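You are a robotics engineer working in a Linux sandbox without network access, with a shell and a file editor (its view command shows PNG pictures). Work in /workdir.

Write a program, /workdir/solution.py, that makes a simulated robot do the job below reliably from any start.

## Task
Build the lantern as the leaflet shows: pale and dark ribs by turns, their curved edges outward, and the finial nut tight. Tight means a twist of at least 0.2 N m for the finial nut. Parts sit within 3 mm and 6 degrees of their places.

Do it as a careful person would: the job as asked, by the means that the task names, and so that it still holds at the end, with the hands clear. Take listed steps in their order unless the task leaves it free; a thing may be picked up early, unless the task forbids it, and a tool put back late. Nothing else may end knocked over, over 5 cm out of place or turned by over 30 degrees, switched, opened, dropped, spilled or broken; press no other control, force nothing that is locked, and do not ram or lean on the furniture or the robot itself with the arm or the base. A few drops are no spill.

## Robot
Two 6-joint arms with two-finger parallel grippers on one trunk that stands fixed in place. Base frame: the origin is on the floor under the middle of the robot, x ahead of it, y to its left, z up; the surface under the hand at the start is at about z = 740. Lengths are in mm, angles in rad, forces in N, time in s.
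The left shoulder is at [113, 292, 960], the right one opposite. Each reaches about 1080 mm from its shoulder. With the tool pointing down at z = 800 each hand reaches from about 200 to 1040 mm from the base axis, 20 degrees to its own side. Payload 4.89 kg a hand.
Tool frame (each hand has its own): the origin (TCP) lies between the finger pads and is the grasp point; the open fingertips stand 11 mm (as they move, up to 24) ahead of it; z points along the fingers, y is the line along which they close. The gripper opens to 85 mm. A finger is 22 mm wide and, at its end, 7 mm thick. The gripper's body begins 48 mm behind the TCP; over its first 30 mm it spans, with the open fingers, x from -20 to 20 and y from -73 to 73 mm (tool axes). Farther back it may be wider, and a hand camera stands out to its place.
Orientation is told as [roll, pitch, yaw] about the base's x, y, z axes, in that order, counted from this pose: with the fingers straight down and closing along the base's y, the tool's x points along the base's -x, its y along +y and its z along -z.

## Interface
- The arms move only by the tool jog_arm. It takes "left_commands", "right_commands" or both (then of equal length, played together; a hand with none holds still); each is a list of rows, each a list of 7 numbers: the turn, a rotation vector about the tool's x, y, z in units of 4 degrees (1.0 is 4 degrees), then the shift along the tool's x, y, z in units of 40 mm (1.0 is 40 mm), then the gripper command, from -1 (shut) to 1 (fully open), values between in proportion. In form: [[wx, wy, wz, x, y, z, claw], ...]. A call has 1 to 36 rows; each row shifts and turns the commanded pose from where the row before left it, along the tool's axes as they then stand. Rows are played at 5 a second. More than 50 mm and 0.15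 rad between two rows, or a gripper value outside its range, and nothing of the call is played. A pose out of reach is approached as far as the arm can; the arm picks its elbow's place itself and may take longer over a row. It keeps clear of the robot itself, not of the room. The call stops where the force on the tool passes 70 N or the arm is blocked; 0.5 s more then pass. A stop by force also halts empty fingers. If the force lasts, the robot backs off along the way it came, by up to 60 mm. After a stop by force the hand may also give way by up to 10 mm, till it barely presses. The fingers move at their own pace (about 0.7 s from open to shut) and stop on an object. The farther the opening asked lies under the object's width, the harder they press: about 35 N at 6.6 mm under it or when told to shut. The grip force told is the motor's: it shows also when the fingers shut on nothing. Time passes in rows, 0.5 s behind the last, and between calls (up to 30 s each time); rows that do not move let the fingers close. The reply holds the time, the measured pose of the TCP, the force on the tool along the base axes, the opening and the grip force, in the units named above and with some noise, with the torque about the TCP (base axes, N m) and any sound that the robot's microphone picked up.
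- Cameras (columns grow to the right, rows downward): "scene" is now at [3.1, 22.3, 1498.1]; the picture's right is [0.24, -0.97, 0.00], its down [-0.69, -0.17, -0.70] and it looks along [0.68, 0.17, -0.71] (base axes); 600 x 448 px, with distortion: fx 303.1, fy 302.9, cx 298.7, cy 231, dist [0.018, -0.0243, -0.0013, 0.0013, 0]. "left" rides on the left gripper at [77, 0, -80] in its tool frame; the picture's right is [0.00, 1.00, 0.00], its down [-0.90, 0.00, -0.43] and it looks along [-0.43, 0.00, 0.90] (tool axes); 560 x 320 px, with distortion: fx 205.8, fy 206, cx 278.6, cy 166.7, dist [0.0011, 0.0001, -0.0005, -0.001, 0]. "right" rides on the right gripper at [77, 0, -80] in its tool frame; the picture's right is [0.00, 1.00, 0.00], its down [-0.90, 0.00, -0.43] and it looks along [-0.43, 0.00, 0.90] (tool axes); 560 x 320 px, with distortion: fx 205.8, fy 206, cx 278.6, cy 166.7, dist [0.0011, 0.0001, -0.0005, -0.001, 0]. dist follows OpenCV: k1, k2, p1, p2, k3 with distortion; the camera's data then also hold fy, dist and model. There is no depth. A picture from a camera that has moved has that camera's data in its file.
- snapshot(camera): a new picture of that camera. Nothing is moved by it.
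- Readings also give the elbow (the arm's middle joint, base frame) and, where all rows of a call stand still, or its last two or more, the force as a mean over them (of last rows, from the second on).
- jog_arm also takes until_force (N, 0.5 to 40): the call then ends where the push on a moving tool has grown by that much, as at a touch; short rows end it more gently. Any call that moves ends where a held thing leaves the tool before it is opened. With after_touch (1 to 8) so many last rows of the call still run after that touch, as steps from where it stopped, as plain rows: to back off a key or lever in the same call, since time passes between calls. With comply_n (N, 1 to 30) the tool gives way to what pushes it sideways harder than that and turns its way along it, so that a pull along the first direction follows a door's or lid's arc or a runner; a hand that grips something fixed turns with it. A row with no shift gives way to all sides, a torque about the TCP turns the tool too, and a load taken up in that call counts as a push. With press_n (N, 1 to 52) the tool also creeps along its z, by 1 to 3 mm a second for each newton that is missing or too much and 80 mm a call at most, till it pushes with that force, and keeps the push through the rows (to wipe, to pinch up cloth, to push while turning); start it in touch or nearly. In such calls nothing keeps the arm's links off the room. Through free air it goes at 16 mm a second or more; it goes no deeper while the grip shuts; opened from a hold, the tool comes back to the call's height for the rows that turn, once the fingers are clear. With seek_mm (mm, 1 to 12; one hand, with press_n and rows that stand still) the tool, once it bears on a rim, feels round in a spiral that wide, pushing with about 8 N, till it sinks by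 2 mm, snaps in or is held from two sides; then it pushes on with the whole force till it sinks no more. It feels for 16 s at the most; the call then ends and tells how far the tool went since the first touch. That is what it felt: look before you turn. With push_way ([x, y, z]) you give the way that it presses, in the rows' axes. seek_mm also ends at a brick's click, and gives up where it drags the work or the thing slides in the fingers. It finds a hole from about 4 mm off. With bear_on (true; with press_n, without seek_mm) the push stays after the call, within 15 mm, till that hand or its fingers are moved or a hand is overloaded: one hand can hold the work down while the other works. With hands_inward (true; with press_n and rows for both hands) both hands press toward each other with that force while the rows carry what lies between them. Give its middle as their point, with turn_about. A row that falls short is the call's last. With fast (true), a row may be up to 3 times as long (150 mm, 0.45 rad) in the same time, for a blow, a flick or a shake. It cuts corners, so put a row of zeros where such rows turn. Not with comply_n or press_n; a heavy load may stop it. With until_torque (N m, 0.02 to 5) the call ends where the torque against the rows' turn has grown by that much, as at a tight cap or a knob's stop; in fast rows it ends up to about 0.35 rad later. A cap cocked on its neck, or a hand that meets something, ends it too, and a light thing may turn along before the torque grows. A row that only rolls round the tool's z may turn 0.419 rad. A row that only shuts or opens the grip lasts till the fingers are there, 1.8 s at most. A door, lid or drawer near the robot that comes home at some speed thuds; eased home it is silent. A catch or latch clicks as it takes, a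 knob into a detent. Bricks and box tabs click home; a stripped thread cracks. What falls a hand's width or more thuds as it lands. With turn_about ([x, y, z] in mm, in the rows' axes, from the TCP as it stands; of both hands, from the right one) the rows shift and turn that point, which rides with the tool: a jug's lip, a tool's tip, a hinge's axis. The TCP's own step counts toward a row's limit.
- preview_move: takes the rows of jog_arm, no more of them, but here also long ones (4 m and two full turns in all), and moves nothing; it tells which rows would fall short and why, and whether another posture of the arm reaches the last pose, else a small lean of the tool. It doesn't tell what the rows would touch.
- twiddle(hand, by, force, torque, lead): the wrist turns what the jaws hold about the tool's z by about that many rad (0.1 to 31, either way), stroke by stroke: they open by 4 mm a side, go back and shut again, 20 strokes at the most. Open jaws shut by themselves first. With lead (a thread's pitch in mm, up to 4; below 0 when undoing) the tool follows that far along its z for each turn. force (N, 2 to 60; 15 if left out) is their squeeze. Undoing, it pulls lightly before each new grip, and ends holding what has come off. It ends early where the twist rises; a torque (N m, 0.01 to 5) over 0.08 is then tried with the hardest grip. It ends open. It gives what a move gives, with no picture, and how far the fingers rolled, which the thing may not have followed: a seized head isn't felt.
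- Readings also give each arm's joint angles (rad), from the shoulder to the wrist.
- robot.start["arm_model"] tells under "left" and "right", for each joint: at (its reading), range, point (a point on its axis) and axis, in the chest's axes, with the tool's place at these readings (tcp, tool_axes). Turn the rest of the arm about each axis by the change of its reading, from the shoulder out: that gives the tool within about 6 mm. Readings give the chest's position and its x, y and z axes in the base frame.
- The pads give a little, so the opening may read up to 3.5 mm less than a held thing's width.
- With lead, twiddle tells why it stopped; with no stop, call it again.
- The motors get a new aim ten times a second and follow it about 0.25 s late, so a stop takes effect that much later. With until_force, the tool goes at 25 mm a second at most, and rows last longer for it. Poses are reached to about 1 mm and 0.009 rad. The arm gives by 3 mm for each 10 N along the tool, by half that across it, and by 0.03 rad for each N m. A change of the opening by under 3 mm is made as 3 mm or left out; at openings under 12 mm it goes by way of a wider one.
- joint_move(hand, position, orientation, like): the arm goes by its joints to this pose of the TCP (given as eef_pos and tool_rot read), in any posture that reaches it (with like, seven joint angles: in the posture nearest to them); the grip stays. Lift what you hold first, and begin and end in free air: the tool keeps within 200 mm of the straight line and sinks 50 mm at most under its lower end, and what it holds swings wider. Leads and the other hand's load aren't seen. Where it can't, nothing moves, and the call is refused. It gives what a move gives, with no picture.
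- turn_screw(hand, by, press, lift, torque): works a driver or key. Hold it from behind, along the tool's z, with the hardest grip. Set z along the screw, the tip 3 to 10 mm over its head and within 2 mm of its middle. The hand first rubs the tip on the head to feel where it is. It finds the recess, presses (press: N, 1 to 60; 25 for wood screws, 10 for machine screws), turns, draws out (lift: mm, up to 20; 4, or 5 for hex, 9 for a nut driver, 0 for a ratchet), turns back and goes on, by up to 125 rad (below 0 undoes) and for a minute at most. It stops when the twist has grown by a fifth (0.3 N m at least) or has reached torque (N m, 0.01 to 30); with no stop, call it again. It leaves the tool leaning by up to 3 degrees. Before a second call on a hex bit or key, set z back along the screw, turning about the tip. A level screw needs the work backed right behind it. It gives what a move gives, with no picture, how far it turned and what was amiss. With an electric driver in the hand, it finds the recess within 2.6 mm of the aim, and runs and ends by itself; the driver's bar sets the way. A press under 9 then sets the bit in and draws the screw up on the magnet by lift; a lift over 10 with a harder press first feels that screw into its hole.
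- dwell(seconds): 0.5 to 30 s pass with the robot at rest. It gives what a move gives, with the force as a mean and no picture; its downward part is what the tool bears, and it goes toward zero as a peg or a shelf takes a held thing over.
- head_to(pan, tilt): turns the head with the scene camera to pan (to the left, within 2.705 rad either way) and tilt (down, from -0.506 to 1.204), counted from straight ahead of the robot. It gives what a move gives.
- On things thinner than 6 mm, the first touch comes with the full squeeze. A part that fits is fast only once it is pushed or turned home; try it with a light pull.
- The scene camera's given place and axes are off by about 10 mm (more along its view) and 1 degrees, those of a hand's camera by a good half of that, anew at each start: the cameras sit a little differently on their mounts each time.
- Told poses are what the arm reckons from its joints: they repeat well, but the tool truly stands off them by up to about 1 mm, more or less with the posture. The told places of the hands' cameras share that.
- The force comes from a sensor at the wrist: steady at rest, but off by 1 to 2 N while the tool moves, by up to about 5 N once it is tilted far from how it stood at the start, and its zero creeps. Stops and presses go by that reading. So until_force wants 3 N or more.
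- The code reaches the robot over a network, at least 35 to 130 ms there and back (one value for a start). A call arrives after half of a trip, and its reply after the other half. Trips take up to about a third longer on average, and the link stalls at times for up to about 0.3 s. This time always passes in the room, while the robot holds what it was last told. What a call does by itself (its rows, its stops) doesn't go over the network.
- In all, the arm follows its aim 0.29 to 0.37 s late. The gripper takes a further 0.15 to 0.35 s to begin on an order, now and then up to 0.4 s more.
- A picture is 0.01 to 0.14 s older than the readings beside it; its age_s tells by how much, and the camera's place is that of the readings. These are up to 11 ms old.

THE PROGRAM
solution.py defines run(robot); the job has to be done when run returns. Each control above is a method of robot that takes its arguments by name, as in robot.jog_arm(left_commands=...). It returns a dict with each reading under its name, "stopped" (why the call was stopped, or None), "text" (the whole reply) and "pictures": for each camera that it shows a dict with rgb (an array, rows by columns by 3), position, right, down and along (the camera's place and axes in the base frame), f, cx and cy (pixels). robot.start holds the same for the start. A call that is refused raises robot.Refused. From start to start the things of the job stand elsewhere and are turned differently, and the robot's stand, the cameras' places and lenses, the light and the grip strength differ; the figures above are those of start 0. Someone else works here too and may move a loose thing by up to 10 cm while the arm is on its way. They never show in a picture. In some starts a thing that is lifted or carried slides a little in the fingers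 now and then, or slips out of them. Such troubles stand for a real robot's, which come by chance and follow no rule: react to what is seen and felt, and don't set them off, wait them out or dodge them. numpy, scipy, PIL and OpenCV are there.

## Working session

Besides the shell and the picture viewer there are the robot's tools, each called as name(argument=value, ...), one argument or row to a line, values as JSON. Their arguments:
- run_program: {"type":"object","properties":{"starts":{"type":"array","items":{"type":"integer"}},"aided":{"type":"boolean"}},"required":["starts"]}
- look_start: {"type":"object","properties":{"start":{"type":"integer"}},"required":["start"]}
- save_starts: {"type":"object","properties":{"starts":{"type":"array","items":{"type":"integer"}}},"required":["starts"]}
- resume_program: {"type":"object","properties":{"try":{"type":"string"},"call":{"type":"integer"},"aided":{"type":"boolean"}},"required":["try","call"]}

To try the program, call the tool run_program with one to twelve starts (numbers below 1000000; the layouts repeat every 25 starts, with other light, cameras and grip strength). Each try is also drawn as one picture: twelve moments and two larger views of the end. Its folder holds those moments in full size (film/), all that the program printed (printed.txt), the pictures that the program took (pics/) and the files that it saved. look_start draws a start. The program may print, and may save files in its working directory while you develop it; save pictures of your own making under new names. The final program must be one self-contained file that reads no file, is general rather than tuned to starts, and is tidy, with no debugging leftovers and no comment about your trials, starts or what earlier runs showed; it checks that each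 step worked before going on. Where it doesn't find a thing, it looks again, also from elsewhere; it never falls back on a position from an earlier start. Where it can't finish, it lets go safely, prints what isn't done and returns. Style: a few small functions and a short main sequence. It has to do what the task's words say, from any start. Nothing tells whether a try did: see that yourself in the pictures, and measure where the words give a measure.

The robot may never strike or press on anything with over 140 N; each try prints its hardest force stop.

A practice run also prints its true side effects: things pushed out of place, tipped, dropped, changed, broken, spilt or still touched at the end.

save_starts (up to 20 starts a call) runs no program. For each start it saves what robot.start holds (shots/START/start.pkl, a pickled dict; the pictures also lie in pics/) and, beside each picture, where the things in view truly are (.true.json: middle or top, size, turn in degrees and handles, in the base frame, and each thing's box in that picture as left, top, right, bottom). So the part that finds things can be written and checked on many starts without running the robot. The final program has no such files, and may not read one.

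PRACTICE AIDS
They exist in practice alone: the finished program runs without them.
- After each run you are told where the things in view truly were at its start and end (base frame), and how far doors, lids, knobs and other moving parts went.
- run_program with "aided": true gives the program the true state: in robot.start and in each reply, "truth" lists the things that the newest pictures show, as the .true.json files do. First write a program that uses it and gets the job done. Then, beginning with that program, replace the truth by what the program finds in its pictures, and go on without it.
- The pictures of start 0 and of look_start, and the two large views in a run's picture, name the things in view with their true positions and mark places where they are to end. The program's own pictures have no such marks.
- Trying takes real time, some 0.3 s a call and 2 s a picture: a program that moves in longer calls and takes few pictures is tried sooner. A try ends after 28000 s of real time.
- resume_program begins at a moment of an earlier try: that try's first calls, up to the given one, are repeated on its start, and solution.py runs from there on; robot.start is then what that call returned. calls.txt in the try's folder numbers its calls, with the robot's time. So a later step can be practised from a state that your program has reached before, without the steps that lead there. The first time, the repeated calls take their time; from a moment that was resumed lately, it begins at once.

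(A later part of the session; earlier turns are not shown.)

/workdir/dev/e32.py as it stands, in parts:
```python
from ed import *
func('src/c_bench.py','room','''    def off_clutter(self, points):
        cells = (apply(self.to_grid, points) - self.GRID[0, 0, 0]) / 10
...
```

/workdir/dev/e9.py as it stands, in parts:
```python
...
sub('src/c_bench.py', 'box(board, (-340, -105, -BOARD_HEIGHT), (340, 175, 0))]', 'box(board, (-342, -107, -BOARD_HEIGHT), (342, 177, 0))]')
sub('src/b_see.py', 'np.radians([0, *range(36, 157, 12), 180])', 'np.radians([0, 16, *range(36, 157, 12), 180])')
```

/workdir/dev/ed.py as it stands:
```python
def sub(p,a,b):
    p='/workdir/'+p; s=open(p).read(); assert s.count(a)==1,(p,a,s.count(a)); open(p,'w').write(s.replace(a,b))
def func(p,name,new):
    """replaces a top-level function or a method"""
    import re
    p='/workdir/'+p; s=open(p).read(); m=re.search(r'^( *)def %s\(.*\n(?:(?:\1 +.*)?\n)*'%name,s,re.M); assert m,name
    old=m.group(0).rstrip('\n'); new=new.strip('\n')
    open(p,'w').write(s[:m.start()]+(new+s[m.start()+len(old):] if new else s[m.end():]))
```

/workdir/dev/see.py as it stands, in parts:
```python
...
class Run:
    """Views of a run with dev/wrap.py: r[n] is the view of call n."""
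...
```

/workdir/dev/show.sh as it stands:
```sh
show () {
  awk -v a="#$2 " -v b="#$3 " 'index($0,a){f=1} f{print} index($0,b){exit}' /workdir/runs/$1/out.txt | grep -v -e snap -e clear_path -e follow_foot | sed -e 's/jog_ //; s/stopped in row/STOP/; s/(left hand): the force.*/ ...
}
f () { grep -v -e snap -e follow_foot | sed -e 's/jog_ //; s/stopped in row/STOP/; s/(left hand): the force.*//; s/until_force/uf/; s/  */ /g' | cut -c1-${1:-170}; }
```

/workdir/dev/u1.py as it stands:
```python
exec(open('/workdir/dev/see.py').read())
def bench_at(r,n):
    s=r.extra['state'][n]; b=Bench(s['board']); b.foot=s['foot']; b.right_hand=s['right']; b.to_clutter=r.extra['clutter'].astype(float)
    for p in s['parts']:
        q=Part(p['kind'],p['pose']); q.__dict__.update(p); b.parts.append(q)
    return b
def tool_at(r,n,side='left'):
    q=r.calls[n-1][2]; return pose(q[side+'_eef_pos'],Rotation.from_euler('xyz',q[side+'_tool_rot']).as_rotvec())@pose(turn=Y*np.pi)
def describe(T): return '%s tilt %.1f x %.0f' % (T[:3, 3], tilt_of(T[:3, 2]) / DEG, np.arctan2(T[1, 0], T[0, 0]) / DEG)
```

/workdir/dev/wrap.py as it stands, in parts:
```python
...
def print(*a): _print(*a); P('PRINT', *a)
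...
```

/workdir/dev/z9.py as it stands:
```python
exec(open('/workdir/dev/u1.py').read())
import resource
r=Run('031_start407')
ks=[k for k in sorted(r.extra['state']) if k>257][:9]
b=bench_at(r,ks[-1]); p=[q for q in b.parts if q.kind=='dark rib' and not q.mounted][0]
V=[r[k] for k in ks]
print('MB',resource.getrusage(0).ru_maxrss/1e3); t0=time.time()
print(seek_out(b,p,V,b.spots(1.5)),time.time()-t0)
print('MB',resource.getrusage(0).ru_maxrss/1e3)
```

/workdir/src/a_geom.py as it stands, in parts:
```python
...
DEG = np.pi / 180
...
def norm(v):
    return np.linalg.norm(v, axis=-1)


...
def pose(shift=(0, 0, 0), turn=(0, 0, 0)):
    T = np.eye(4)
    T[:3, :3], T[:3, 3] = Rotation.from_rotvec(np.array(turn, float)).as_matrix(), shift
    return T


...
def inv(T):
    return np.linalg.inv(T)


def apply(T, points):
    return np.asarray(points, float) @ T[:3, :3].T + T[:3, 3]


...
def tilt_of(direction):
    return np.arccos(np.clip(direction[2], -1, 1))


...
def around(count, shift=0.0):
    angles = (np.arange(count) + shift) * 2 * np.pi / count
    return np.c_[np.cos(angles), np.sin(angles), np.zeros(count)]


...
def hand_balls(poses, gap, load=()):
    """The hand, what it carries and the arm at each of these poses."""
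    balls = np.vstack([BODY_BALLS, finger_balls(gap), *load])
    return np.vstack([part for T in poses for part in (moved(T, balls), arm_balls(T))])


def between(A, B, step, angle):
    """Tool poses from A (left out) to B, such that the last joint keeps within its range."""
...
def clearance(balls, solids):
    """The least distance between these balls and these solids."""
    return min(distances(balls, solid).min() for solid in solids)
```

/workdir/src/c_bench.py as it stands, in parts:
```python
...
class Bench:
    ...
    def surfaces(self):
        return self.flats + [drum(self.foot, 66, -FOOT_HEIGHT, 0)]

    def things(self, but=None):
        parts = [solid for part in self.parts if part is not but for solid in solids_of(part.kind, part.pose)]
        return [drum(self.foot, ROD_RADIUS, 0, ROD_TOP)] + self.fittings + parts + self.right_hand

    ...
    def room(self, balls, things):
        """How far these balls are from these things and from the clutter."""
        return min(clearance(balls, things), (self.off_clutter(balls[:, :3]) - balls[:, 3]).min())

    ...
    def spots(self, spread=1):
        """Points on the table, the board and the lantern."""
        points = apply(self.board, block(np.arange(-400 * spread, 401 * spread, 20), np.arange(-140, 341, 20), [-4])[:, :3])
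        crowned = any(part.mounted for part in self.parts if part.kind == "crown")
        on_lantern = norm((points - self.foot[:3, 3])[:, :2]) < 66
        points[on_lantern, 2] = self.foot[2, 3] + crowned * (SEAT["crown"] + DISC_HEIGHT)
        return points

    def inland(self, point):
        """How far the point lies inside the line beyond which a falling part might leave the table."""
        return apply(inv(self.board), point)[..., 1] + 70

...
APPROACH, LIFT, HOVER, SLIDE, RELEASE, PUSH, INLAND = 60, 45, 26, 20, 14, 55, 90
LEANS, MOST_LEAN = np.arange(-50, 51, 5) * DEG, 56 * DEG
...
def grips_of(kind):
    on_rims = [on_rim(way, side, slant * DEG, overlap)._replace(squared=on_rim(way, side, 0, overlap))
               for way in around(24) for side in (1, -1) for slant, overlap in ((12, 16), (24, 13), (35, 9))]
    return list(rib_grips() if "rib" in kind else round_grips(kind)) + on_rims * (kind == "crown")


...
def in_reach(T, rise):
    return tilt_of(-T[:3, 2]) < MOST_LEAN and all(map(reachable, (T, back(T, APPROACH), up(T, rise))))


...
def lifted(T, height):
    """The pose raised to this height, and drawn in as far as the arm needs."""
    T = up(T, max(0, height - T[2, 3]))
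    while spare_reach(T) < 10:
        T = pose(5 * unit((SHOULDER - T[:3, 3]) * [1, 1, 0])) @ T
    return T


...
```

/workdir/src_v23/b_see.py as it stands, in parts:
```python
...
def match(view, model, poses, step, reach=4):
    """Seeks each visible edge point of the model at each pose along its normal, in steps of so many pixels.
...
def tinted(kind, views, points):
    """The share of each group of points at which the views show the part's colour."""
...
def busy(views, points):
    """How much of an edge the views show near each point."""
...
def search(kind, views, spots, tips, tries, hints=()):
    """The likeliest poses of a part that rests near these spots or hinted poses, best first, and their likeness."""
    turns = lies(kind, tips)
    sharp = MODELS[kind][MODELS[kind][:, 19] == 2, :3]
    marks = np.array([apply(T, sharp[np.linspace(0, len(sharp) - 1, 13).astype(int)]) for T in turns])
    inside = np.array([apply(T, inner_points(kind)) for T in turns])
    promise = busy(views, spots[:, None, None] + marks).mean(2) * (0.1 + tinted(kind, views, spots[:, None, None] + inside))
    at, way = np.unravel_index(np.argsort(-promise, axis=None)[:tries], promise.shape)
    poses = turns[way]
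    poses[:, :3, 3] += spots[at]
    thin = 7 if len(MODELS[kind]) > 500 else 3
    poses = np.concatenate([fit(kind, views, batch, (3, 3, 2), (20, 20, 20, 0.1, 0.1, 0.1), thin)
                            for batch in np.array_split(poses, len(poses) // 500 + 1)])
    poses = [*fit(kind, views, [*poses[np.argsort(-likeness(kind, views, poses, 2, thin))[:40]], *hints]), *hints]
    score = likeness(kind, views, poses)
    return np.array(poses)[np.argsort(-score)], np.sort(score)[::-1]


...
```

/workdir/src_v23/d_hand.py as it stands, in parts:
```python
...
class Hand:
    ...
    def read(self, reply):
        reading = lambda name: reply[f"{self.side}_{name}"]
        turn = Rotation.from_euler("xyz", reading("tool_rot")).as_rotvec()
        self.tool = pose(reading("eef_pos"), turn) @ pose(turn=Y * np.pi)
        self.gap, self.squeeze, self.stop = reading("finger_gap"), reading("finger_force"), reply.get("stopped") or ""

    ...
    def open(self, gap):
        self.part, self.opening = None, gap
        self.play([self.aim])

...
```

```bash
cd /workdir && cat > dev/z11.py <<'E'
exec(open('/workdir/dev/u1.py').read())
import re
rows=[]
for d in sorted(glob.glob('/workdir/runs/0[123][0-9]_start*')):
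    if d.split('/')[-1][:3]<'016' or not os.path.exists(d+'/out.txt'): continue
    L=open(d+'/out.txt').read().split('\n'); foot=None
    for i,l in enumerate(L):
        m=re.search(r'find_foot \(.*?\) \[ *([\d.]+) +([\d.]+)',l)
        if m: foot=np.array([float(m[1]),float(m[2]),0])
        m=re.match(r'PRINT The (.*): it slipped',l)
        if not m or foot is None: continue
        kind=m[1]; B=inv(pose(foot+[0,0,750],Z*-135*DEG)); num=lambda s:np.array([float(x) for x in s.split()])
        j=max(j for j in range(i) if re.search(r'#\d+ t=',L[j])); at=apply(B,num(re.search(r'\[([^\]]*)\] F',L[j])[1]))
        inj=any('INJECT' in x for x in L[i-3:i])
        jj=[q for q in range(j) if re.search(r'#\d+ t=',L[q])][-1]; before=apply(B,num(re.search(r'\[([^\]]*)\] F',L[jj])[1]))
        g=max([q for q in range(j) if L[q].startswith('take')]+[0]); ts=[float(x) for x in re.findall(r't=(\d+)',' '.join(L[g:j+1]))]
        end=None
        for x in L[i:]:
            q=re.search(r'(?:look_closer|recognise).*?(?:%s)( [\d.]+)? \[([^\]]*)\]'%kind,x)
            if q: end=apply(B,num(q[2]))
            if x.startswith(('take','push','mount')): break
            if 'not to be seen' in x: end=None; break
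        rows.append((d[-12:],kind,inj,at,before,end,ts[-1]-ts[3] if len(ts)>3 else -1))
nat=[r for r in rows if not r[2]]
print(len(rows),len(nat))
for r in nat: print(r[0][:3]+r[0][-4:],'%-8s'%r[1],'%2.0fs'%r[6],'from',r[4].round().astype(int),'at',r[3].round().astype(int),'end',None if r[5] is None else r[5][:2].round().astype(int))
E
python3 dev/z11.py | cut -c1-120 | tail -60
```

```text
185 49
016t305 dark rib  3s from [-251   55  122] at [-251   55  168] end [-255   55]
017t323 shade     6s from [-58 153 136] at [-51 137 321] end [-88 157]
017t323 dark rib  3s from [-254   54  120] at [-255   54  165] end [-255   55]
017t326 dark rib 12s from [721 255 351] at [134  32 399] end [162  30]
017t326 dark rib  3s from [  3 -58 142] at [  2 -58 185] end [ -3 -51]
020t341 roof     29s from [125 -61 139] at [124 -61  75] end [147 -93]
021t342 nut       2s from [139 -55  30] at [140 -55  58] end [138 -54]
021t342 nut      27s from [  2  -3 213] at [  2  -3 202] end [217  29]
021t343 nut       5s from [138 -61  77] at [ 68 -30 262] end [145 -42]
021t343 nut       2s from [174 -75  29] at [174 -75  74] end [220 -50]
021t352 ring      8s from [339 -70  76] at [ -4   2 237] end [-219  292]
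021t355 pale rib  5s from [-256  104  169] at [-106   54  200] end [-204   70]
021t355 pale rib  5s from [-196   72  179] at [-153   42  179] end [-161   53]
021t355 pale rib 14s from [134  30 403] at [111  31 350] end [87 49]
023t345 shade     5s from [-165  106  135] at [-155   99  321] end [-155   77]
023t345 shade     2s from [-119   -6   36] at [-119   -6   80] end [-136   73]
023t345 nut      37s from [175 -77 279] at [175 -77 259] end [175 -78]
024t358 nut       2s from [133 -39  28] at [132 -40  73] end [126 -43]
024t359 nut       3s from [ 202 -100   24] at [ 203 -101   68] end [-394  208]
024t367 shade     4s from [-158   52  135] at [-134   43  321] end [-158   53]
024t367 dark rib  5s from [-254    6  166] at [-33 120 197] end [-93  95]
025t372 roof      4s from [-303  234   60] at [-292  221  228] end [-323  237]
025t372 nut       5s from [207 -40  73] at [206 -41 259] end [206 -40]
025t374 crown     2s from [121 181  32] at [121 182  58] end [120 177]
025t377 crown     4s from [ 44 181  77] at [ 44 180 257] end [ 41 179]
025t377 nut      280s from [  0   0 253] at [173 -75 253] end [153 -72]
025t378 pale rib  6s from [253 104 168] at [ 63 -14 174] end [139  18]
025t379 pale rib  6s from [253 104 168] at [ 87 -31 173] end [123 -11]
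026t382 shade     2s from [-125  108   92] at [-125  108  137] end [-125  110]
026t388 nut       4s from [175  24  74] at [175  24 233] end [139  -9]
026t389 pale rib  6s from [-255  104  165] at [-59  37 195] end [-121   79]
026t389 dark rib  5s from [-255    4  166] at [-66 104 198] end [-142   71]
026t390 pale rib  5s from [-254  -46  167] at [-115  -43  199] end [-168  -76]
027t395 roof      5s from [-163  190   64] at [-122  137  252] end [-137  145]
027t398 nut      50s from [  1  -1 240] at [ 40   4 240] end [5 6]
027t398 nut      43s from [  5  -2 200] at [  5  -2 225] end [0 0]
027t398 nut      46s from [170  29 194] at [169  30 219] end [-392  207]
027t400 roof      1s from [-16 194  21] at [-16 193  47] end [-16 188]
027t401 pale rib  4s from [-250  106  169] at [-167   71  200] end [-219   86]
027t403 dark rib  2s from [-255   55  122] at [-255   54  167] end [-255   55]
031t377 puck      2s from [-130   -1   24] at [-130   -1   53] end [-135    3]
031t377 crown     5s from [ 44 182  77] at [ 44 181 263] end [ 42 174]
031t405 puck      2s from [-121   -6   24] at [-121   -6   54] end [-114  -11]
031t405 dark rib  5s from [255   6 167] at [ 50   7 199] end [90 -6]
031t406 puck      4s from [-142 -115   66] at [-142   26   76] end [-144  -36]
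031t406 dark rib  6s from [256 -43 166] at [120 120 196] end [152  75]
031t411 dark rib  3s from [255 -45 122] at [255 -46 166] end [255 -45]
031t411 nut       6s from [ 155 -146   61] at [ 48   7 255] end [121  -1]
031t414 dark rib  2s from [255 -46 121] at [255 -47 165] end [255 -45]
```

```bash
cd /workdir && cat > dev/e34.py <<'E'
from ed import *
func('src/c_bench.py','detours','''def level_ways(bench, A, B, height, radii):
    """Ways from A to B at this height: straight, or by a corner at one of these distances from the rod."""
    a, b = lifted(A, height), lifted(B, height)
    yield [a, b, B]
    steps = between(a, b, 40, 0.12)
    corners = [np.r_[bench.foot[:2, 3] + radius * way[:2], height] for radius in radii for way in around(12)]
    length = lambda corner: norm(corner - a[:3, 3]) + norm(corner - b[:3, 3]) - 3 * min(0, bench.inland(corner))
    for corner in sorted(corners, key=length)[:14]:
        yield from ([a, pose(corner - T[:3, 3]) @ T, b, B] for T in (b, steps[len(steps) // 2]))


def detours(bench, A, B, part):
    """Ways from A to B: straight, round the lantern, ever higher, or first aside. A part keeps off the table's edge."""
    yield [B]
    low, radii = max(A[2, 3], B[2, 3]), (90, 125, 170)
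    if part and (short := INLAND - bench.inland(part.middle)) > 30:
        for inward in (pose(bench.board[:3, :3] @ [u, short, z]) @ A for z in (10, 60, 140) for u in (0, 60, -60)):
            yield from ([inward] + way for way in level_ways(bench, inward, B, low + 25, radii * ("rib" in part.kind)))
    for rise in (0, 25, 50, 85, 125, 175, 230):
        yield from level_ways(bench, A, B, low + rise, radii * (rise < 30))
    for aside in (pose(way * distance) @ A for distance in (60, 130) for way in around(8)):
        yield from ([aside, lifted(aside, height), lifted(B, height), B] for height in (low, low + 85))
''')
sub('src/b_see.py','''    promise = busy(views, spots[:, None, None] + marks).mean(2) * (0.1 + tinted(kind, views, spots[:, None, None] + inside))
''','''    promise = np.vstack([busy(views, batch + marks).mean(2) * (0.1 + tinted(kind, views, batch + inside))
                         for batch in np.array_split(spots[:, None, None], len(spots) // 200 + 1)])
''')
E
(cd dev && python3 e34.py); python3 dev/z9.py; python3 dev/z10.py 027_start396 027_start397 027_start401 | grep -v -e shade -e crown -e roof
```

```text
MB 271.288
0.2566117489454573 14.631918668746948
MB 484.716
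puck     0.4s room 15 (-330,-98,45) (-390,20,185) (-390,20,229) (0,0,229) (0,0,204)
ring     0.3s room 15 (296,-108,43) (356,20,183) (356,20,230) (0,0,229) (0,0,204)
pale rib 0.6s room  9 (-254,105,46) (-251,101,77) (-40,31,77) (-40,31,52)
pale rib 4.1s room  8 (-254,-44,46) (-30,-39,53)
pale rib 1.6s room  5 (255,104,45) (255,104,51) (39,-30,52)
pale rib 1.7s room  6 (255,54,46) (255,54,52) (31,39,51)
dark rib 0.5s room  8 (-255,55,45) (-251,51,76) (-49,-5,76) (-49,-5,51)
dark rib 0.8s room  7 (-255,5,46) (-255,5,76) (-22,86,76) (-5,49,76) (-5,49,51)
dark rib 0.1s room  4 (255,5,45) (49,5,52)
dark rib 6.7s room  6 (254,-45,46) (254,20,56) (254,20,77) (23,-86,77) (6,-49,77) (6,-49,52)
nut      0.2s room  6 (97,-63,43) (157,19,183) (157,20,230) (0,0,230) (0,0,205)
puck     0.8s room 31 (-158,66,44) (-158,66,230) (0,0,229) (0,0,204)
ring     0.1s room 24 (111,-21,44) (111,19,54) (111,19,229) (0,0,229) (0,0,204)
pale rib 0.6s room  9 (-254,104,45) (-251,101,76) (-39,31,76) (-39,31,51)
pale rib 3.0s room  7 (-254,-45,46) (-254,-45,76) (-31,-40,76) (-31,-40,51)
pale rib 1.7s room  5 (255,104,45) (255,104,51) (85,-23,51) (39,-31,51)
pale rib 0.5s room  7 (254,54,45) (254,54,76) (32,39,76) (32,39,51)
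dark rib 0.6s room  9 (-255,55,45) (-247,48,76) (-51,-6,76) (-51,-6,51)
dark rib 0.7s room  8 (-255,5,46) (-255,5,77) (-23,87,76) (-5,49,76) (-5,49,51)
dark rib 0.1s room  6 (255,4,45) (255,4,51) (50,4,51)
dark rib 0.9s room  6 (255,-45,45) (315,19,55) (315,19,76) (22,-85,76) (5,-50,76) (5,-50,51)
nut      0.2s room 26 (206,-41,43) (206,19,53) (206,19,230) (0,0,230) (0,0,205)
puck     0.2s room 20 (-188,-15,45) (-188,20,55) (-188,19,231) (0,0,231) (0,0,206)
ring     0.1s room 30 (117,-21,44) (117,20,54) (117,19,231) (0,0,231) (0,0,206)
pale rib 0.0s room 30 (-255,105,45) (-171,71,76)
pale rib 2.3s room  8 (132,30,282) (132,30,307) (30,40,307) (30,40,52)
pale rib 2.9s room  6 (-254,-45,45) (-254,-45,76) (-39,29,76) (-39,29,51)
pale rib 0.4s room  8 (255,104,45) (255,104,76) (40,-31,76) (40,-31,51)
pale rib 2.4s room  7 (255,54,45) (255,54,76) (21,-87,76) (-31,-40,76) (-31,-40,51)
dark rib 0.5s room  7 (-255,54,45) (-251,51,76) (-49,-8,76) (-49,-8,51)
dark rib 0.7s room  7 (-254,4,45) (-254,4,76) (-22,85,76) (-6,48,76) (-6,48,51)
dark rib 0.5s room  7 (255,4,45) (255,4,76) (49,5,76) (49,5,51)
dark rib 1.0s room  7 (255,-45,45) (315,20,55) (315,19,77) (22,-87,77) (6,-51,77) (6,-51,52)
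nut      0.1s room 28 (228,-117,34) (168,19,44) (168,19,59) (175,24,59) (175,24,26)
nut      1.1s room 25 (218,38,43) (218,38,229) (0,-1,229) (0,-1,204)
```

```bash
cd /workdir && . dev/show.sh; grep -n -e INJECT -e look_closer runs/031_start398/out.txt | cut -c1-130 | head -5; cat > dev/z12.py <<'E'
exec(open('/workdir/dev/u1.py').read())
from collections import Counter
r=Run('031_start398')
ks=sorted(r.extra['state']); n=ks[-1]
b=bench_at(r,n)
p=[q for q in b.parts if q.kind=='pale rib' and q.upset][0]
P=inv(b.board)@p.pose; print(P.round(2), apply(inv(b.board),p.middle))
c=Counter()
for g in grips_of(p.kind):
    T=p.pose@g.pose
    if tilt_of(-T[:3,2])>=MOST_LEAN: continue
    if not in_reach(T,45): c['reach',g.width==6]+=1; continue
    balls=hand_balls([T],g.width+9)
    c[g.width==6,'surf' if clearance(balls,b.surfaces())<-0.3 else 'things' if clearance(balls,b.things(p))<1.5 else 'clutter' if b.room(balls,b.things(p))<1.5 else 'later']+=1
print(c)
ims=[cv2.imdecode(r.calls[k-1][2]['pictures']['left']['rgb'],1)[...,::-1] for k in ks[-2:]]
cv2.imwrite('/workdir/v/z1.png',np.hstack(ims))
E
python3 dev/z12.py
```

```text
143:  look_closer (0.4s) ring [547.3 268.  750.3] tilt 0.0 x -16 ERR [ 0.3 -0.   0.3] true tilt 0 yaw 66.0
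237:  INJECT drop at row 1 of 12
268:  look_closer (0.4s) pale rib [1017.4  452.8  753.8] tilt 85.8 x 146 ERR [-0.3 -0.8  0.3] true tilt 86 yaw 146.0
292:  look_closer (0.4s) pale rib [1017.5  452.9  753.6] tilt 85.9 x 146 ERR [-0.1 -0.7  0.1] true tilt 86 yaw 146.0
320:  look_closer (0.3s) pale rib [1011.7  437.3  762.2] tilt 90.0 x 138 ERR [ -8.6 -10.1   1.2] true tilt 90 yaw 132.0
[[   0.06    0.     -1.   -254.48]
 [  -1.      0.     -0.06  146.28]
 [   0.      1.      0.     12.08]
 [   0.      0.      0.      1.  ]] [-316.38  142.73   12.08]
Counter({('reach', False): 302, (False, 'things'): 52, (False, 'later'): 24})
```

View /workdir/v/z1.png

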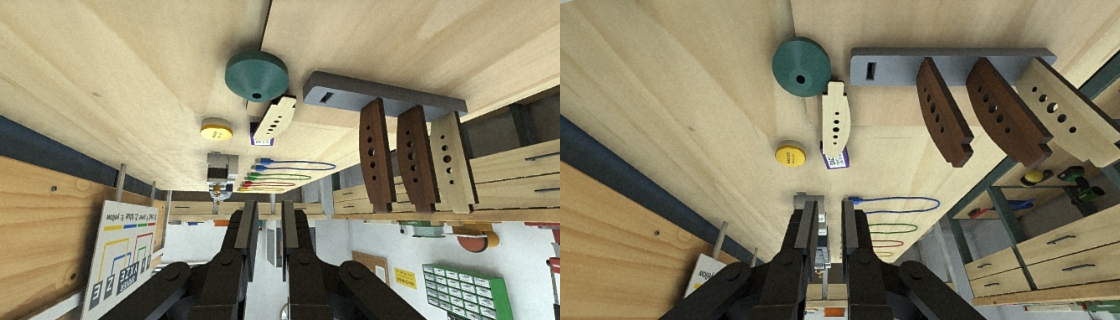

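```bash
cd /workdir; ls; cat dev/build.sh; wc -l src/*.py; ls runs | tail -30
```

```text
__pycache__
dev
pics
runs
shots
solution.py
src
src_v20
src_v21
src_v22
src_v23
start0
v
#!/bin/sh
# dev/build.sh [extra dev files...]  -> solution.py ; no arguments = clean final build
cd /workdir; cat src/[a-z]_*.py "$@" > solution.py; python3 -c "import ast;ast.parse(open('solution.py').read())" && wc -l solution.py
  258 src/a_geom.py
  396 src/b_see.py
  477 src/c_bench.py
  123 src/d_hand.py
  194 src/e_find.py
  241 src/f_job.py
 1689 total
026_start390
026_start391
026_start392
027_start393
027_start394
027_start395
027_start396
027_start397
027_start398
027_start399
027_start400
027_start401
027_start402
027_start403
027_start404
028_start398
029_start387
030_start398
031_start377
031_start398
031_start405
031_start406
031_start407
031_start408
031_start409
031_start410
031_start411
031_start412
031_start413
031_start414
```

```bash
cd /workdir; cat src/f_job.py
```

```text
# ---------------------------------------------------------------- handling the parts

PARKED = hand_pose([400, 400, TABLE_HEIGHT + 360], 0)
NEARLY_DOWN = {"puck": 7, "ring": 7, "shade": 9, "crown": 4, "roof": 6, "nut": 3}  # From here on nothing holds it up.


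def take(left, right, bench, part, grip, opening):
    """Makes sure that the part is still where it was seen, grips it and lifts it clear."""
    left.opening = min(left.opening, opening)
    travel(left, bench, back(part.pose @ grip.pose, APPROACH))
    left.open(opening)
    if shift_of(bench, part, [left.look()]) > 4:
        raise Trouble("it isn't where it was seen")
    rise, on_rod = rise_for(bench, part.kind, part.pose), bench.depth(part.kind, part.pose) > 0
    T = up(part.pose @ grip.pose, -1.5 if part.tried else 0)
    part.tried.append(pads_at(T, grip.width))
    if not left.feel(T, 8, 8) and norm((left.tool - T)[:3, 3]) > 2.5:
        raise Trouble("the fingers met something on their way to it")
    if grip.squared:
        left.open(0)
        left.feel(up(left.aim, LIFT), 20, 8)
        grip, part.pose = grip.squared, left.tool @ inv(grip.squared.pose)
    left.shut_on(part, grip)
    if right.part:
        park(right, bench)
    if screwed := part.kind == "nut" and on_rod:
        unscrew(left)
    if not left.feel(up(left.aim, rise), 7 if screwed else 20, 15):  # A caught nut must not lift the lantern.
        left.let_go()
        raise Trouble("it is caught")
    part.tried.clear()


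def lower(hand, bench, target):
    """Lowers the held part to the target, feeling round and turning it a little where it catches."""
    part = hand.part
    depth, height = bench.depth(part.kind, target), lambda: part.middle[2] - apply(target, middle_of(part.kind))[2]
    down, is_rib = NEARLY_DOWN.get(part.kind, 2), "rib" in part.kind
    for turn in (0,) if is_rib else (0, 1.5, -1.5, 3, -3):
        T = pose(target[:3, 3] + Z * (min(height(), depth) + 3), Z * turn * DEG) @ pose(-target[:3, 3]) @ target @ hand.grip.pose
        if hand.feel(T, 6):
            hand.settle(T, inv(hand.grip.pose)[:3, 3])
        for _ in range(3):
            hand.feel(up(hand.aim, -height() - 4), 6)
            if height() > down and not is_rib:
                look_in_hand(hand)
            if height() < down or not depth:
                return
            before = height()
            hand.seek()
            if height() < (RIB_TAB - 4 if is_rib else down):
                return
            if height() > before - 2:
                break
    raise Trouble("it doesn't go down to its place")


def gauge(hand, bench, slot):
    """Stands the held rib on the foot beside its slot, to feel how far it has slid in the fingers."""
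    beside = up(slot @ pose(Y * RIB_THICKNESS), RIB_TAB)
    travel(hand, bench, up(beside, HOVER) @ hand.grip.pose)
    if hand.feel(up(beside, -SLIDE) @ hand.grip.pose, 5):
        raise Trouble("it doesn't meet the foot")
    hand.grip = hand.grip._replace(pose=up(hand.grip.pose, (hand.part.pose - beside)[2, 3]))
    hand.play([up(hand.aim, 3)])


def put(hand, bench, target):
    part = hand.part
    depth = bench.depth(part.kind, target)
    if "rib" in part.kind:
        gauge(hand, bench, target)
    else:
        travel(hand, bench, up(target, depth + HOVER) @ hand.grip.pose)
        look_in_hand(hand)
    if part.kind == "nut" and depth:
        lower(hand, bench, up(target, THREAD_DEPTH))
        tighten(hand, target)
    else:
        lower(hand, bench, target)
    hand.let_go()


def resists(hand):
    """Tries the nut with the hardest grip, and tells whether the wrist felt that it is tight."""
    opening = hand.opening
    hand.go(with_twist(hand.aim[:3, 3], -Z, 0))
    hand.open(0)
    hand.play([hand.aim @ pose(turn=Z * turn) for turn in np.linspace(0, 1.4, 36)], until_torque=LEAST_TWIST)
    tight = "torque grew" in hand.stop
    hand.open(opening)
    return tight


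def tighten(hand, seat):
    """Screws the nut down to the twist aimed at, or as far as the pads can if that is tight enough."""
    nut, hand.part, hand.opening = hand.part, None, release_gap(hand.grip)
    for call in range(6):
        hand.call("twiddle", hand=hand.side, by=31, force=15, torque=AIMED_TWIST, lead=THREAD_PITCH)
        if "rose to the torque" in hand.stop or call >= THREAD_CALLS and resists(hand):
            nut.pose, nut.tight = seat, True
            return
    raise Trouble("it doesn't draw tight")


def unscrew(hand):
    nut, hand.part, nut.tight = hand.part, None, False
    for _ in range(4):
        hand.call("twiddle", hand=hand.side, by=-31, force=30, lead=-THREAD_PITCH)
        if hand.stop:
            break
    nut.pose = hand.tool @ inv(hand.grip.pose)
    hand.shut_on(nut, hand.grip)


def hand_over(left, right, bench, hold, R):
    """Passes the part to the right hand, which rolls it upright."""
    part, right.opening = left.part, release_gap(hold)
    bench.right_hand = hand_solids(back(R, 2 * APPROACH), right.opening)
    right.go(back(R, 2 * APPROACH))
    travel(left, bench, R @ inv(hold.pose) @ left.grip.pose)
    R = part.pose @ hold.pose
    right.go(back(R, APPROACH))
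    if not right.feel(R, 8, 8):
        raise Trouble("the right hand met something on its way to it")
    right.shut_on(part, hold)
    left.let_go()
    left.go(lifted(left.aim, R[2, 3] + 150))
    right.go(max(vise_poses(bench), key=lambda V: (V @ inv(hold.pose))[2, 2]))
    bench.right_hand = hand_solids(right.tool, right.gap)


def park(right, bench):
    right.let_go()
    right.go(back(right.aim, APPROACH), right.mirrored(PARKED))
    bench.right_hand = []


def set_down(hand, bench):
    """Lowers what the hand holds onto a free spot of the board, a round part upright if the grip allows."""
    part, spots, height = hand.part, bench.free_spots(hand.part)[:10], bench.board[2, 3] + 280
    T = hand_pose(min(apply(hand.mirror, spots), key=lambda spot: norm(spot - SHOULDER)), 0)
    if hand.side == "left" and "rib" not in part.kind:
        target = best_place(bench, part, hand.grip, [pose(spot, Z * k * np.pi / 4) for spot in spots for k in range(8)])
        T = T if target is None else target @ hand.grip.pose
    hand.feel(up(hand.aim, max(0, height - hand.aim[2, 3])), 20, 15)
    hand.go(hand.mirrored(lifted(T, height)))
    hand.feel(up(hand.aim, -280), 5)
    hand.let_go()


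def push(hand, bench, part, start, end):
    """Shoves the part along with the tips of the shut fingers."""
    hand.open(0)
    travel(hand, bench, back(start, APPROACH))
    part.sure = False
    part.tried.append(pads_at(start, 0))
    if hand.feel(start, 6, 8):
        hand.feel(end, 8, 8)
        part.pose = pose((hand.tool - start)[:3, 3] / 2) @ part.pose
    hand.feel(up(hand.aim, LIFT), 15, 15)


def advance(left, right, bench, part):
    """Takes the part to its seat, or else a step nearer to a grip that suits its seat. Failed grips come last."""
    if right.part and norm(part.middle - right.tool[:3, 3]) > RIB_HEIGHT:
        park(right, bench)
    grips = [grip._replace(cost=grip.cost + 20 * repeats(part.pose @ grip.pose, grip.width, part.tried))
             for grip in grips_of(part.kind)]
    if plan := plan_seating(bench, part, part.pose, grips) or plan_regrip(bench, part, grips):
        take(left, right, bench, part, *plan[:2])
        put(left, bench, plan[2])
    elif right.part:
        travel(left, bench, PARKED)
        set_down(right, bench)
        park(right, bench)
    elif plan := part.kind != "nut" and plan_handover(bench, part, grips):
        take(left, right, bench, part, *plan[:2])
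        hand_over(left, right, bench, *plan[2:])
    else:
        bench.trim_clutter(part)
        push(left, bench, part, *plan_push(bench, part))


def recover(left, right, bench, part):
    """After a mishap, empties the left hand. A rib that it still holds goes to the right one, to be gripped anew."""
    part.sure, part.upset, passing = False, True, bool(bench.right_hand)
    if passing and not right.part:
        park(right, bench)
    if right.part or not left.part:
        left.let_go()
    elif meeting := "rib" in part.kind and not passing and plan_meeting(bench, part.kind, left.grip):
        hand_over(left, right, bench, *meeting)
    else:
        set_down(left, bench)
    while bench.support(part, part.pose) > 3:
        part.pose = up(part.pose, -3)


def mount(left, right, bench, part):
    """Works on the part until pictures show it in its seat."""
    mishap = None
    for _ in range(16):
        try:
            if mishap:
                mishap = recover(left, right, bench, part)
            if not part.sure:
                find(left, bench, part)
            if bench.seated(part):
                part.mounted = True
                return
            advance(left, right, bench, part)
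        except Trouble as trouble:
            mishap = trouble
            print(f"The {part.kind}: {trouble}.")
    raise Trouble(f"the {part.kind} doesn't get to its place")


def run(robot):
    left, right = Hand(robot, "left"), Hand(robot, "right")
    to_do, bench = list(STEPS), None
    try:
        right.go(right.mirrored(PARKED))
        bench = find_kit(left)
        for kind in STEPS:
            loose = [part for part in bench.parts if part.kind == kind and not part.mounted]
            part = max(loose, key=lambda part: norm(part.middle - SHOULDER))
            mount(left, right, bench, part)
            to_do.pop(0)
        print("The lantern is built and its nut is tight.")
    except (Trouble, ValueError) as trouble:
        print(f"Stopped: {trouble}. Not mounted: {', '.join(to_do)}.")
    try:
        for hand in (left, right):
            if hand.part:
                set_down(hand, bench)
        left.go(lifted(left.aim, TABLE_HEIGHT + 360))
    except Trouble as trouble:
        print(f"While clearing the hands: {trouble}.")
```

```bash
cd /workdir; cat src/e_find.py; cat dev/show.sh; tail -50 runs/031_start410/out.txt | cut -c1-220
```

```text
# ---------------------------------------------------------------- finding the kit and its parts

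TABLE_HEIGHT = 740
LOOKOUTS = ((600, 280), (700, 480), (720, 60), (450, 280))
SURVEY = ((-150, -30, 180), (-200, 40, 90), (0, 130, 90), (200, 40, 90), (150, -30, 0))  # Board x, y and way of looking.
ALL_TIPS = (0, 30, 60, 90, 120, 150, 180)
LIKELY, PLAIN = 0.35, 0.65
FELT = 0.05  # What it adds to a likeness that the hand has felt the part go down there.


def find_foot(hand):
    """Finds the lantern's foot and calibrates the hand's camera on it."""
    spots = block(np.arange(350, 1101, 20), np.arange(-300, 801, 20), [TABLE_HEIGHT + 16])[:, :3]
    for x, y in LOOKOUTS:
        hand.mount[:] = np.eye(4)
        hand.go(hand_pose([x, y, TABLE_HEIGHT + 360], 0))
        views = [hand.look()]
        poses, scores = search("foot", views, spots, [0], 600)
        if scores[0] < LIKELY:
            continue
        for yaw, slant in ((-135, 15), (-45, 40), (-45, 15), (45, 15), (135, 15)):
            T = viewpoint(poses[0][:3, 3], yaw * DEG, slant * DEG, 310)
            if reachable(T):
                hand.go(T)
                views.append(hand.look())
        poses, _ = search("foot", views, spots[norm(spots - poses[0][:3, 3]) < 50], [0], 50)
        foot = calibrate(views, levelled("foot", poses[0]))
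        if likeness("foot", views, foot)[0] > PLAIN:
            return foot, views
    raise Trouble("the lantern's foot is not to be seen")


def find_kit(hand):
    """Finds the foot, the board by the ribs in its racks, and the loose parts."""
    foot, views = find_foot(hand)
    boards = [foot @ pose(-Z * FOOT_HEIGHT, Z * k * np.pi / 4) for k in range(8)]
    bench = Bench(max((board for board in boards if board[:2, 1] @ foot[:2, 3] > 0),
                      key=lambda board: likeness("dark rib", views, rack_places(board), 2).sum()))
    views += survey_views(hand, bench, 1)
    bench.parts = [Part("dark rib", T, sure=True) for T in rack_places(bench.board)]
    for part in sorted(bench.parts, key=lambda part: darkness(bench, part, views))[:4]:
        part.kind = "pale rib"
    bench.parts += [Part(kind, up(foot, -500)) for kind in ("crown", "puck", "roof", "ring", "nut", "shade")]
    take_stock(bench, views[1:], 1)
    bench.carve(views)
    return bench


def darkness(bench, rib, views):
    bench.hide_others(rib, views)
    points = apply(rib.pose, inner_points(rib.kind))
    return tinted("dark rib", views, points) - tinted("pale rib", views, points)


def survey_views(hand, bench, spread):
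    views = []
    for u, n, way in SURVEY:
        target, yaw = apply(bench.board, [u * spread, n * spread, 0]), turn_of(bench.board)[2] + way * DEG
        options = (viewpoint(target, yaw, slant * DEG, 400) for slant in range(15, 50, 5))
        T = next(filter(reachable, options), None)
        if T is not None:
            with suppress(Trouble):
                travel(hand, bench, T)
                views.append(hand.look())
    return views


def take_stock(bench, views, spread):
    """Checks that the views show each loose part where it should be, and searches them for the others."""
    for part in [part for part in bench.parts if not part.mounted]:
        if bench.by_clutter(part) or shift_of(bench, part, views) > 4 or likeness(part.kind, views, part.pose)[0] < LIKELY:
            seek_out(bench, part, views, bench.spots(spread))


def shift_of(bench, part, views):
    """How far sideways the views show the part from its known pose; endless if they don't show it there."""
    bench.hide_others(part, views)
    T = fit(part.kind, views, part.pose, (2, 1, 1), (1, 1, 0.1, 1e-4, 1e-4, 1e-4), axes=part.pose[:3, :3].T)
    return norm((T[0] - part.pose)[:2, 3]) if edge_share(MODELS[part.kind], views, T)[0] > 0.9 * LIKELY else np.inf


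def recognise(bench, part, views):
    """Fits the part near its known pose or a place there, whichever way round it is. Gives its likeness."""
    bench.hide_others(part, views)
    places = bench.open_slots(part) if "rib" in part.kind else bench.seats(part)
    starts = [part.pose] + [T for T in places if norm((T - part.pose)[:2, 3]) < 15][:1]
    upright = 0.07 if part.kind in ("puck", "ring", "nut") else 0.03
    best = lambda starts: max((refine(part.kind, views, T) for T in starts), key=lambda fit: fit[1] + upright * fit[0][2, 2])
    T, score = best(doubles(part.kind, best(starts)[0]))
    if LIKELY < score < PLAIN and "rib" not in part.kind:
        ground = np.r_[apply(T, middle_of(part.kind))[:2], apply(T, MODELS[part.kind][:, :3])[:, 2].min()]
        T, score = best([T, *search(part.kind, views, np.vstack([ground, ground + 12 * around(6)]), ALL_TIPS, 150)[0][:3]])
    for seat in [seat for seat in bench.seats(part) if same_place(part.kind, part.pose, seat, 5)][:1]:
        T, score = max((T, score), (seat, likeness(part.kind, views, seat)[0] + FELT), key=lambda fit: fit[1])
    if score > LIKELY:
        part.pose = T
    return score


def seek_out(bench, part, views, spots):
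    """Searches the views for the part, first as it mostly rests, then lying any way. Gives its likeness."""
    others, found = bench.screens(part)[1:], [(0, part.pose)]
    for view in views:
        view.ignore(others + bench.surfaces()[2:] * (part.kind == "crown"))
    usual, tries, hints = (0, 90) if part.kind == "shade" else (0,), 400, [part.pose]
    if "rib" in part.kind:
        usual, tries = (0, 90), 1000
        hints += bench.open_slots(part) + [T for view in views for T in flat_ribs(view, spots)]
    for tips, tries in ((usual, tries), (ALL_TIPS, 2000)):
        found += [(score, T) for T, score in zip(*search(part.kind, views, spots, tips, tries, hints))
                  if -10 < bench.support(part, T) < 6]
        score, T = max(found, key=lambda entry: entry[0])
        if score > (LIKELY + 0.1 if "rib" in part.kind else PLAIN):
            break
    part.pose, part.sure = T, False
    return score


def close_views(hand, bench, part, taken):
    """Two views of the part from different sides, or fewer if the hand can't get to see it."""
    views, eyes = [], [view.eye[:3, 3] for view in taken]
    for _ in range(4):
        T = close_viewpoint(bench, part, hand.aim, eyes) if len(views) < 2 else None
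        if T is None:
            break
        eyes.append(apply(T, CAMERA))
        with suppress(Trouble):
            travel(hand, bench, T)
            views.append(hand.look())
    return views


def look_closer(hand, bench, part, views):
    """Checks a doubtful pose from two more sides."""
    views = views + close_views(hand, bench, part, views)
    recognise(bench, part, views)
    if part.kind == "nut" and part.upset and not bench.depth("nut", part.pose):
        part.pose = nut_lie(views, part.middle)


def find(hand, bench, part):
    """Looks at the part from close by. If it has gone, looks round there, and then all over the table."""
    seen, lost_at = [], part.pose
    for attempt in range(8):
        views = close_views(hand, bench, part, seen[-2:])
        follow_foot(bench, views)
        seen, last = seen + views, part.middle
        enough = PLAIN if attempt == 1 and bench.by_clutter(part) else LIKELY
        if views and (score := recognise(bench, part, views)) > enough:
            if norm(part.middle - last) < 40:
                if not bench.seated(part) and (part.upset or score < PLAIN):
                    look_closer(hand, bench, part, views)
                part.sure = True
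                return
        elif attempt % 2 or not views:
            take_stock(bench, seen[-4:] + survey_views(hand, bench, 0.9 + attempt / 10), 1.5)
        else:
            if attempt:
                part.pose = lost_at
                seen += close_views(hand, bench, part, seen[:2] + seen[-6:])
            spots = bench.spots(1.5)
            seek_out(bench, part, seen[:2] + seen[2:][-4:], spots[norm((spots - lost_at[:3, 3])[:, :2]) < 200])
    part.pose = lost_at
    raise Trouble("it is not to be seen")


def follow_foot(bench, views):
    """Corrects the foot's pose from close views. It has play in its clips, and may have been shoved with the board."""
    views = [view for view in views if norm((view.eye - bench.foot)[:3, 3]) < 380]
    if not views:
        return
    for view in views:
        view.ignore(bench.things()[1:])
    near = fit("foot", views, bench.foot, (2, 1, 1), (0.1, 0.1, 1e-3, 1e-5, 1e-5, 0.01))
    starts = [pose(shift) @ bench.foot for shift in np.vstack([5 * around(3), 15 * around(8), 32 * around(14)])]
    poses = [*near, *fit("foot", views, starts, (3, 2, 2, 1, 1), (30, 30, 1e-3, 1e-5, 1e-5, 0.05))]
    scores = likeness("foot", views, poses)
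    best = np.argmax(scores) if scores.max() > 2 * scores[0] else 0
    if scores[best] > 0.55:
        bench.move_foot(poses[best])


def look_in_hand(hand):
    """Corrects the grip from a picture: the part can shift and turn only along the pads."""
    part = hand.part
    views, starts = [hand.look()], [up(part.pose, -slide) for slide in (0, 5, 10, 15)]
    slack = (5, 1e-3, 5, 1e-5, 1e-5 if part.kind == "nut" else 0.01, 0.05 if part.kind == "crown" else 1e-5)
    poses = fit(part.kind, views, starts, (3, 2, 2, 1, 1), slack, axes=hand.grip.pose[:3, :3])
    scores = likeness(part.kind, views, poses)
    if scores.max() > LIKELY:
        part.pose = poses[np.argmax(scores)]
        hand.grip = hand.grip._replace(pose=inv(part.pose) @ hand.tool)
show () {
  awk -v a="#$2 " -v b="#$3 " 'index($0,a){f=1} f{print} index($0,b){exit}' /workdir/runs/$1/out.txt | grep -v -e snap -e clear_path -e follow_foot | sed -e 's/jog_ //; s/stopped in row/STOP/; s/(left hand): the force.*//; s/until_force/uf/; s/  */ /g' | cut -c1-${4:-140}
}
f () { grep -v -e snap -e follow_foot | sed -e 's/jog_ //; s/stopped in row/STOP/; s/(left hand): the force.*//; s/until_force/uf/; s/  */ /g' | cut -c1-${1:-170}; }
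  recognise (0.0s) nut 0.66 [540.7 281.6 758.2] tilt 115.9 x -170 ERR [ 0.4 -0.6  1. ] true tilt 180 yaw 151.0
  clear_path (0.0s) [588. 315. 918.]
    #497 t=1109 jog_ l 12  [586.9 314.9 917.2] F [ 0.3 -0.2 -1.1] gap 0.0 
    #498 snap
  clear_path (0.1s) [442. 212. 883.]
    #499 t=1117 jog_ l 33  [440.7 212.1 882.6] F [ 0.2 -0.7 -0.1] gap 0.0 
    #500 snap
  recognise (0.4s) nut 0.58 [544.2 271.5 740.5] tilt 0.0 x 6 ERR [ 0.2 -0.5  0.5] true tilt 180 yaw 151.0
  look_closer (0.8s) nut [544.2 271.5 764.5] tilt 180.0 x 180 ERR [ 0.2 -0.5  0.5] true tilt 180 yaw 151.0
  plan_seating (0.0s) None
  plan_seating (0.5s) lean 0 width 27 open 47 at [544.2 271.5 734.6] tilt 0.0 x 15
  plan_regrip (2.5s) None
  plan_push (0.2s) [513.  277.3 774.5] tilt 130.0 x 60 to [551.9 238.4 774.5]
push nut
    #501 t=1121 jog_ l 1  [440.8 212.2 882.6] F [ 0.2 -0.8  0.4] gap 0.0 
  clear_path (0.1s) [490. 238. 813.]
    #502 t=1127 jog_ l 26  [489.4 237.1 812.2] F [ 0.  -2.4  0.6] gap 0.0 
    #503 t=1131 jog_ l 8 {'until_force': 6} [512.3 277.4 774.1] F [ 0.2 -2.3  0.9] gap 0.0 
    #504 t=1132 jog_ l 7 {'until_force': 8} [517.2 272.  774.4] F [ 0.3 -2.   0.7] gap 0.0 stopped in row 3 (left hand): the force on the tool changed by as much as was asked; the comman
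    #505 t=1135 jog_ l 4 {'until_force': 15} [517.3 272.2 819.5] F [ 0.1 -2.4  0. ] gap 0.0 
find nut
  clear_path (0.0s) [546. 281. 918.]
    #506 t=1138 jog_ l 14  [546.4 281.9 918.6] F [-0.2  0.2 -0.9] gap 0.0 
    #507 snap
  clear_path (0.0s) [487. 372. 882.]
    #508 t=1142 jog_ l 10  [488.  371.8 882.2] F [-0.1  1.6 -0.7] gap 0.0 
    #509 snap
  follow_foot (0.1s) [727.4 289.1 775.1] tilt 0.0 x -135 board [727.9 289.3]
  recognise (0.2s) nut 0.69 [540.  280.9 758.6] tilt 121.0 x 31 ERR [ 0.2 -0.5  0.4] true tilt 180 yaw 152.0
  clear_path (0.0s) [604. 374. 882.]
    #510 t=1145 jog_ l 12  [603.5 375.  882.1] F [ 0.1 -0.1 -1.2] gap 0.0 
    #511 snap
  clear_path (0.0s) [597. 302. 917.]
    #512 t=1148 jog_ l 8  [597.7 302.7 917.4] F [ 0.8 -0.8 -0.7] gap 0.0 
    #513 snap
  recognise (0.5s) nut 0.53 [544.  271.7 741. ] tilt 0.0 x -8 ERR [ 0.  -0.3  1. ] true tilt 180 yaw 152.0
  look_closer (0.9s) nut [544.  271.7 765. ] tilt 180.0 x 180 ERR [ 0.  -0.3  1. ] true tilt 180 yaw 152.0
  plan_seating (0.0s) None
  plan_seating (0.5s) lean 0 width 27 open 47 at [544.  271.7 735.1] tilt 0.0 x 15
  plan_regrip (2.6s) None
  plan_push (0.5s) [544.  302.7 775.7] tilt 180.0 x 180 to [544.  247.7 775.7]
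push nut
    #514 t=1153 jog_ l 1  [597.6 302.9 917.4] F [ 0.3 -0.5 -1.1] gap 0.0 
  clear_path (0.1s) [544. 303. 836.]
    #515 t=1159 jog_ l 25  [544.3 303.  836.1] F [ 0.1 -0.1  0. ] gap 0.0 
    #516 t=1162 jog_ l 8 {'until_force': 6} [544.8 303.  776.1] F [ 0.  -0.8 -0.4] gap 0.0 
    #517 t=1164 jog_ l 7 {'until_force': 8} [543.9 294.4 776.1] F [ 0.  -0.7 -0.4] gap 0.0 stopped in row 3 (left hand): the force on the tool changed by as much as was asked; the comman
    #518 t=1166 jog_ l 4 {'until_force': 15} [544.1 294.7 821. ] F [ 0.2 -0.5 -0.6] gap 0.0 
PRINT Stopped: the nut doesn't get to its place. Not mounted: nut.
    #519 t=1169 jog_ l 8  [ 544.4  294.9 1099.3] F [ 0.6 -0.7 -0.8] gap 0.0 
```

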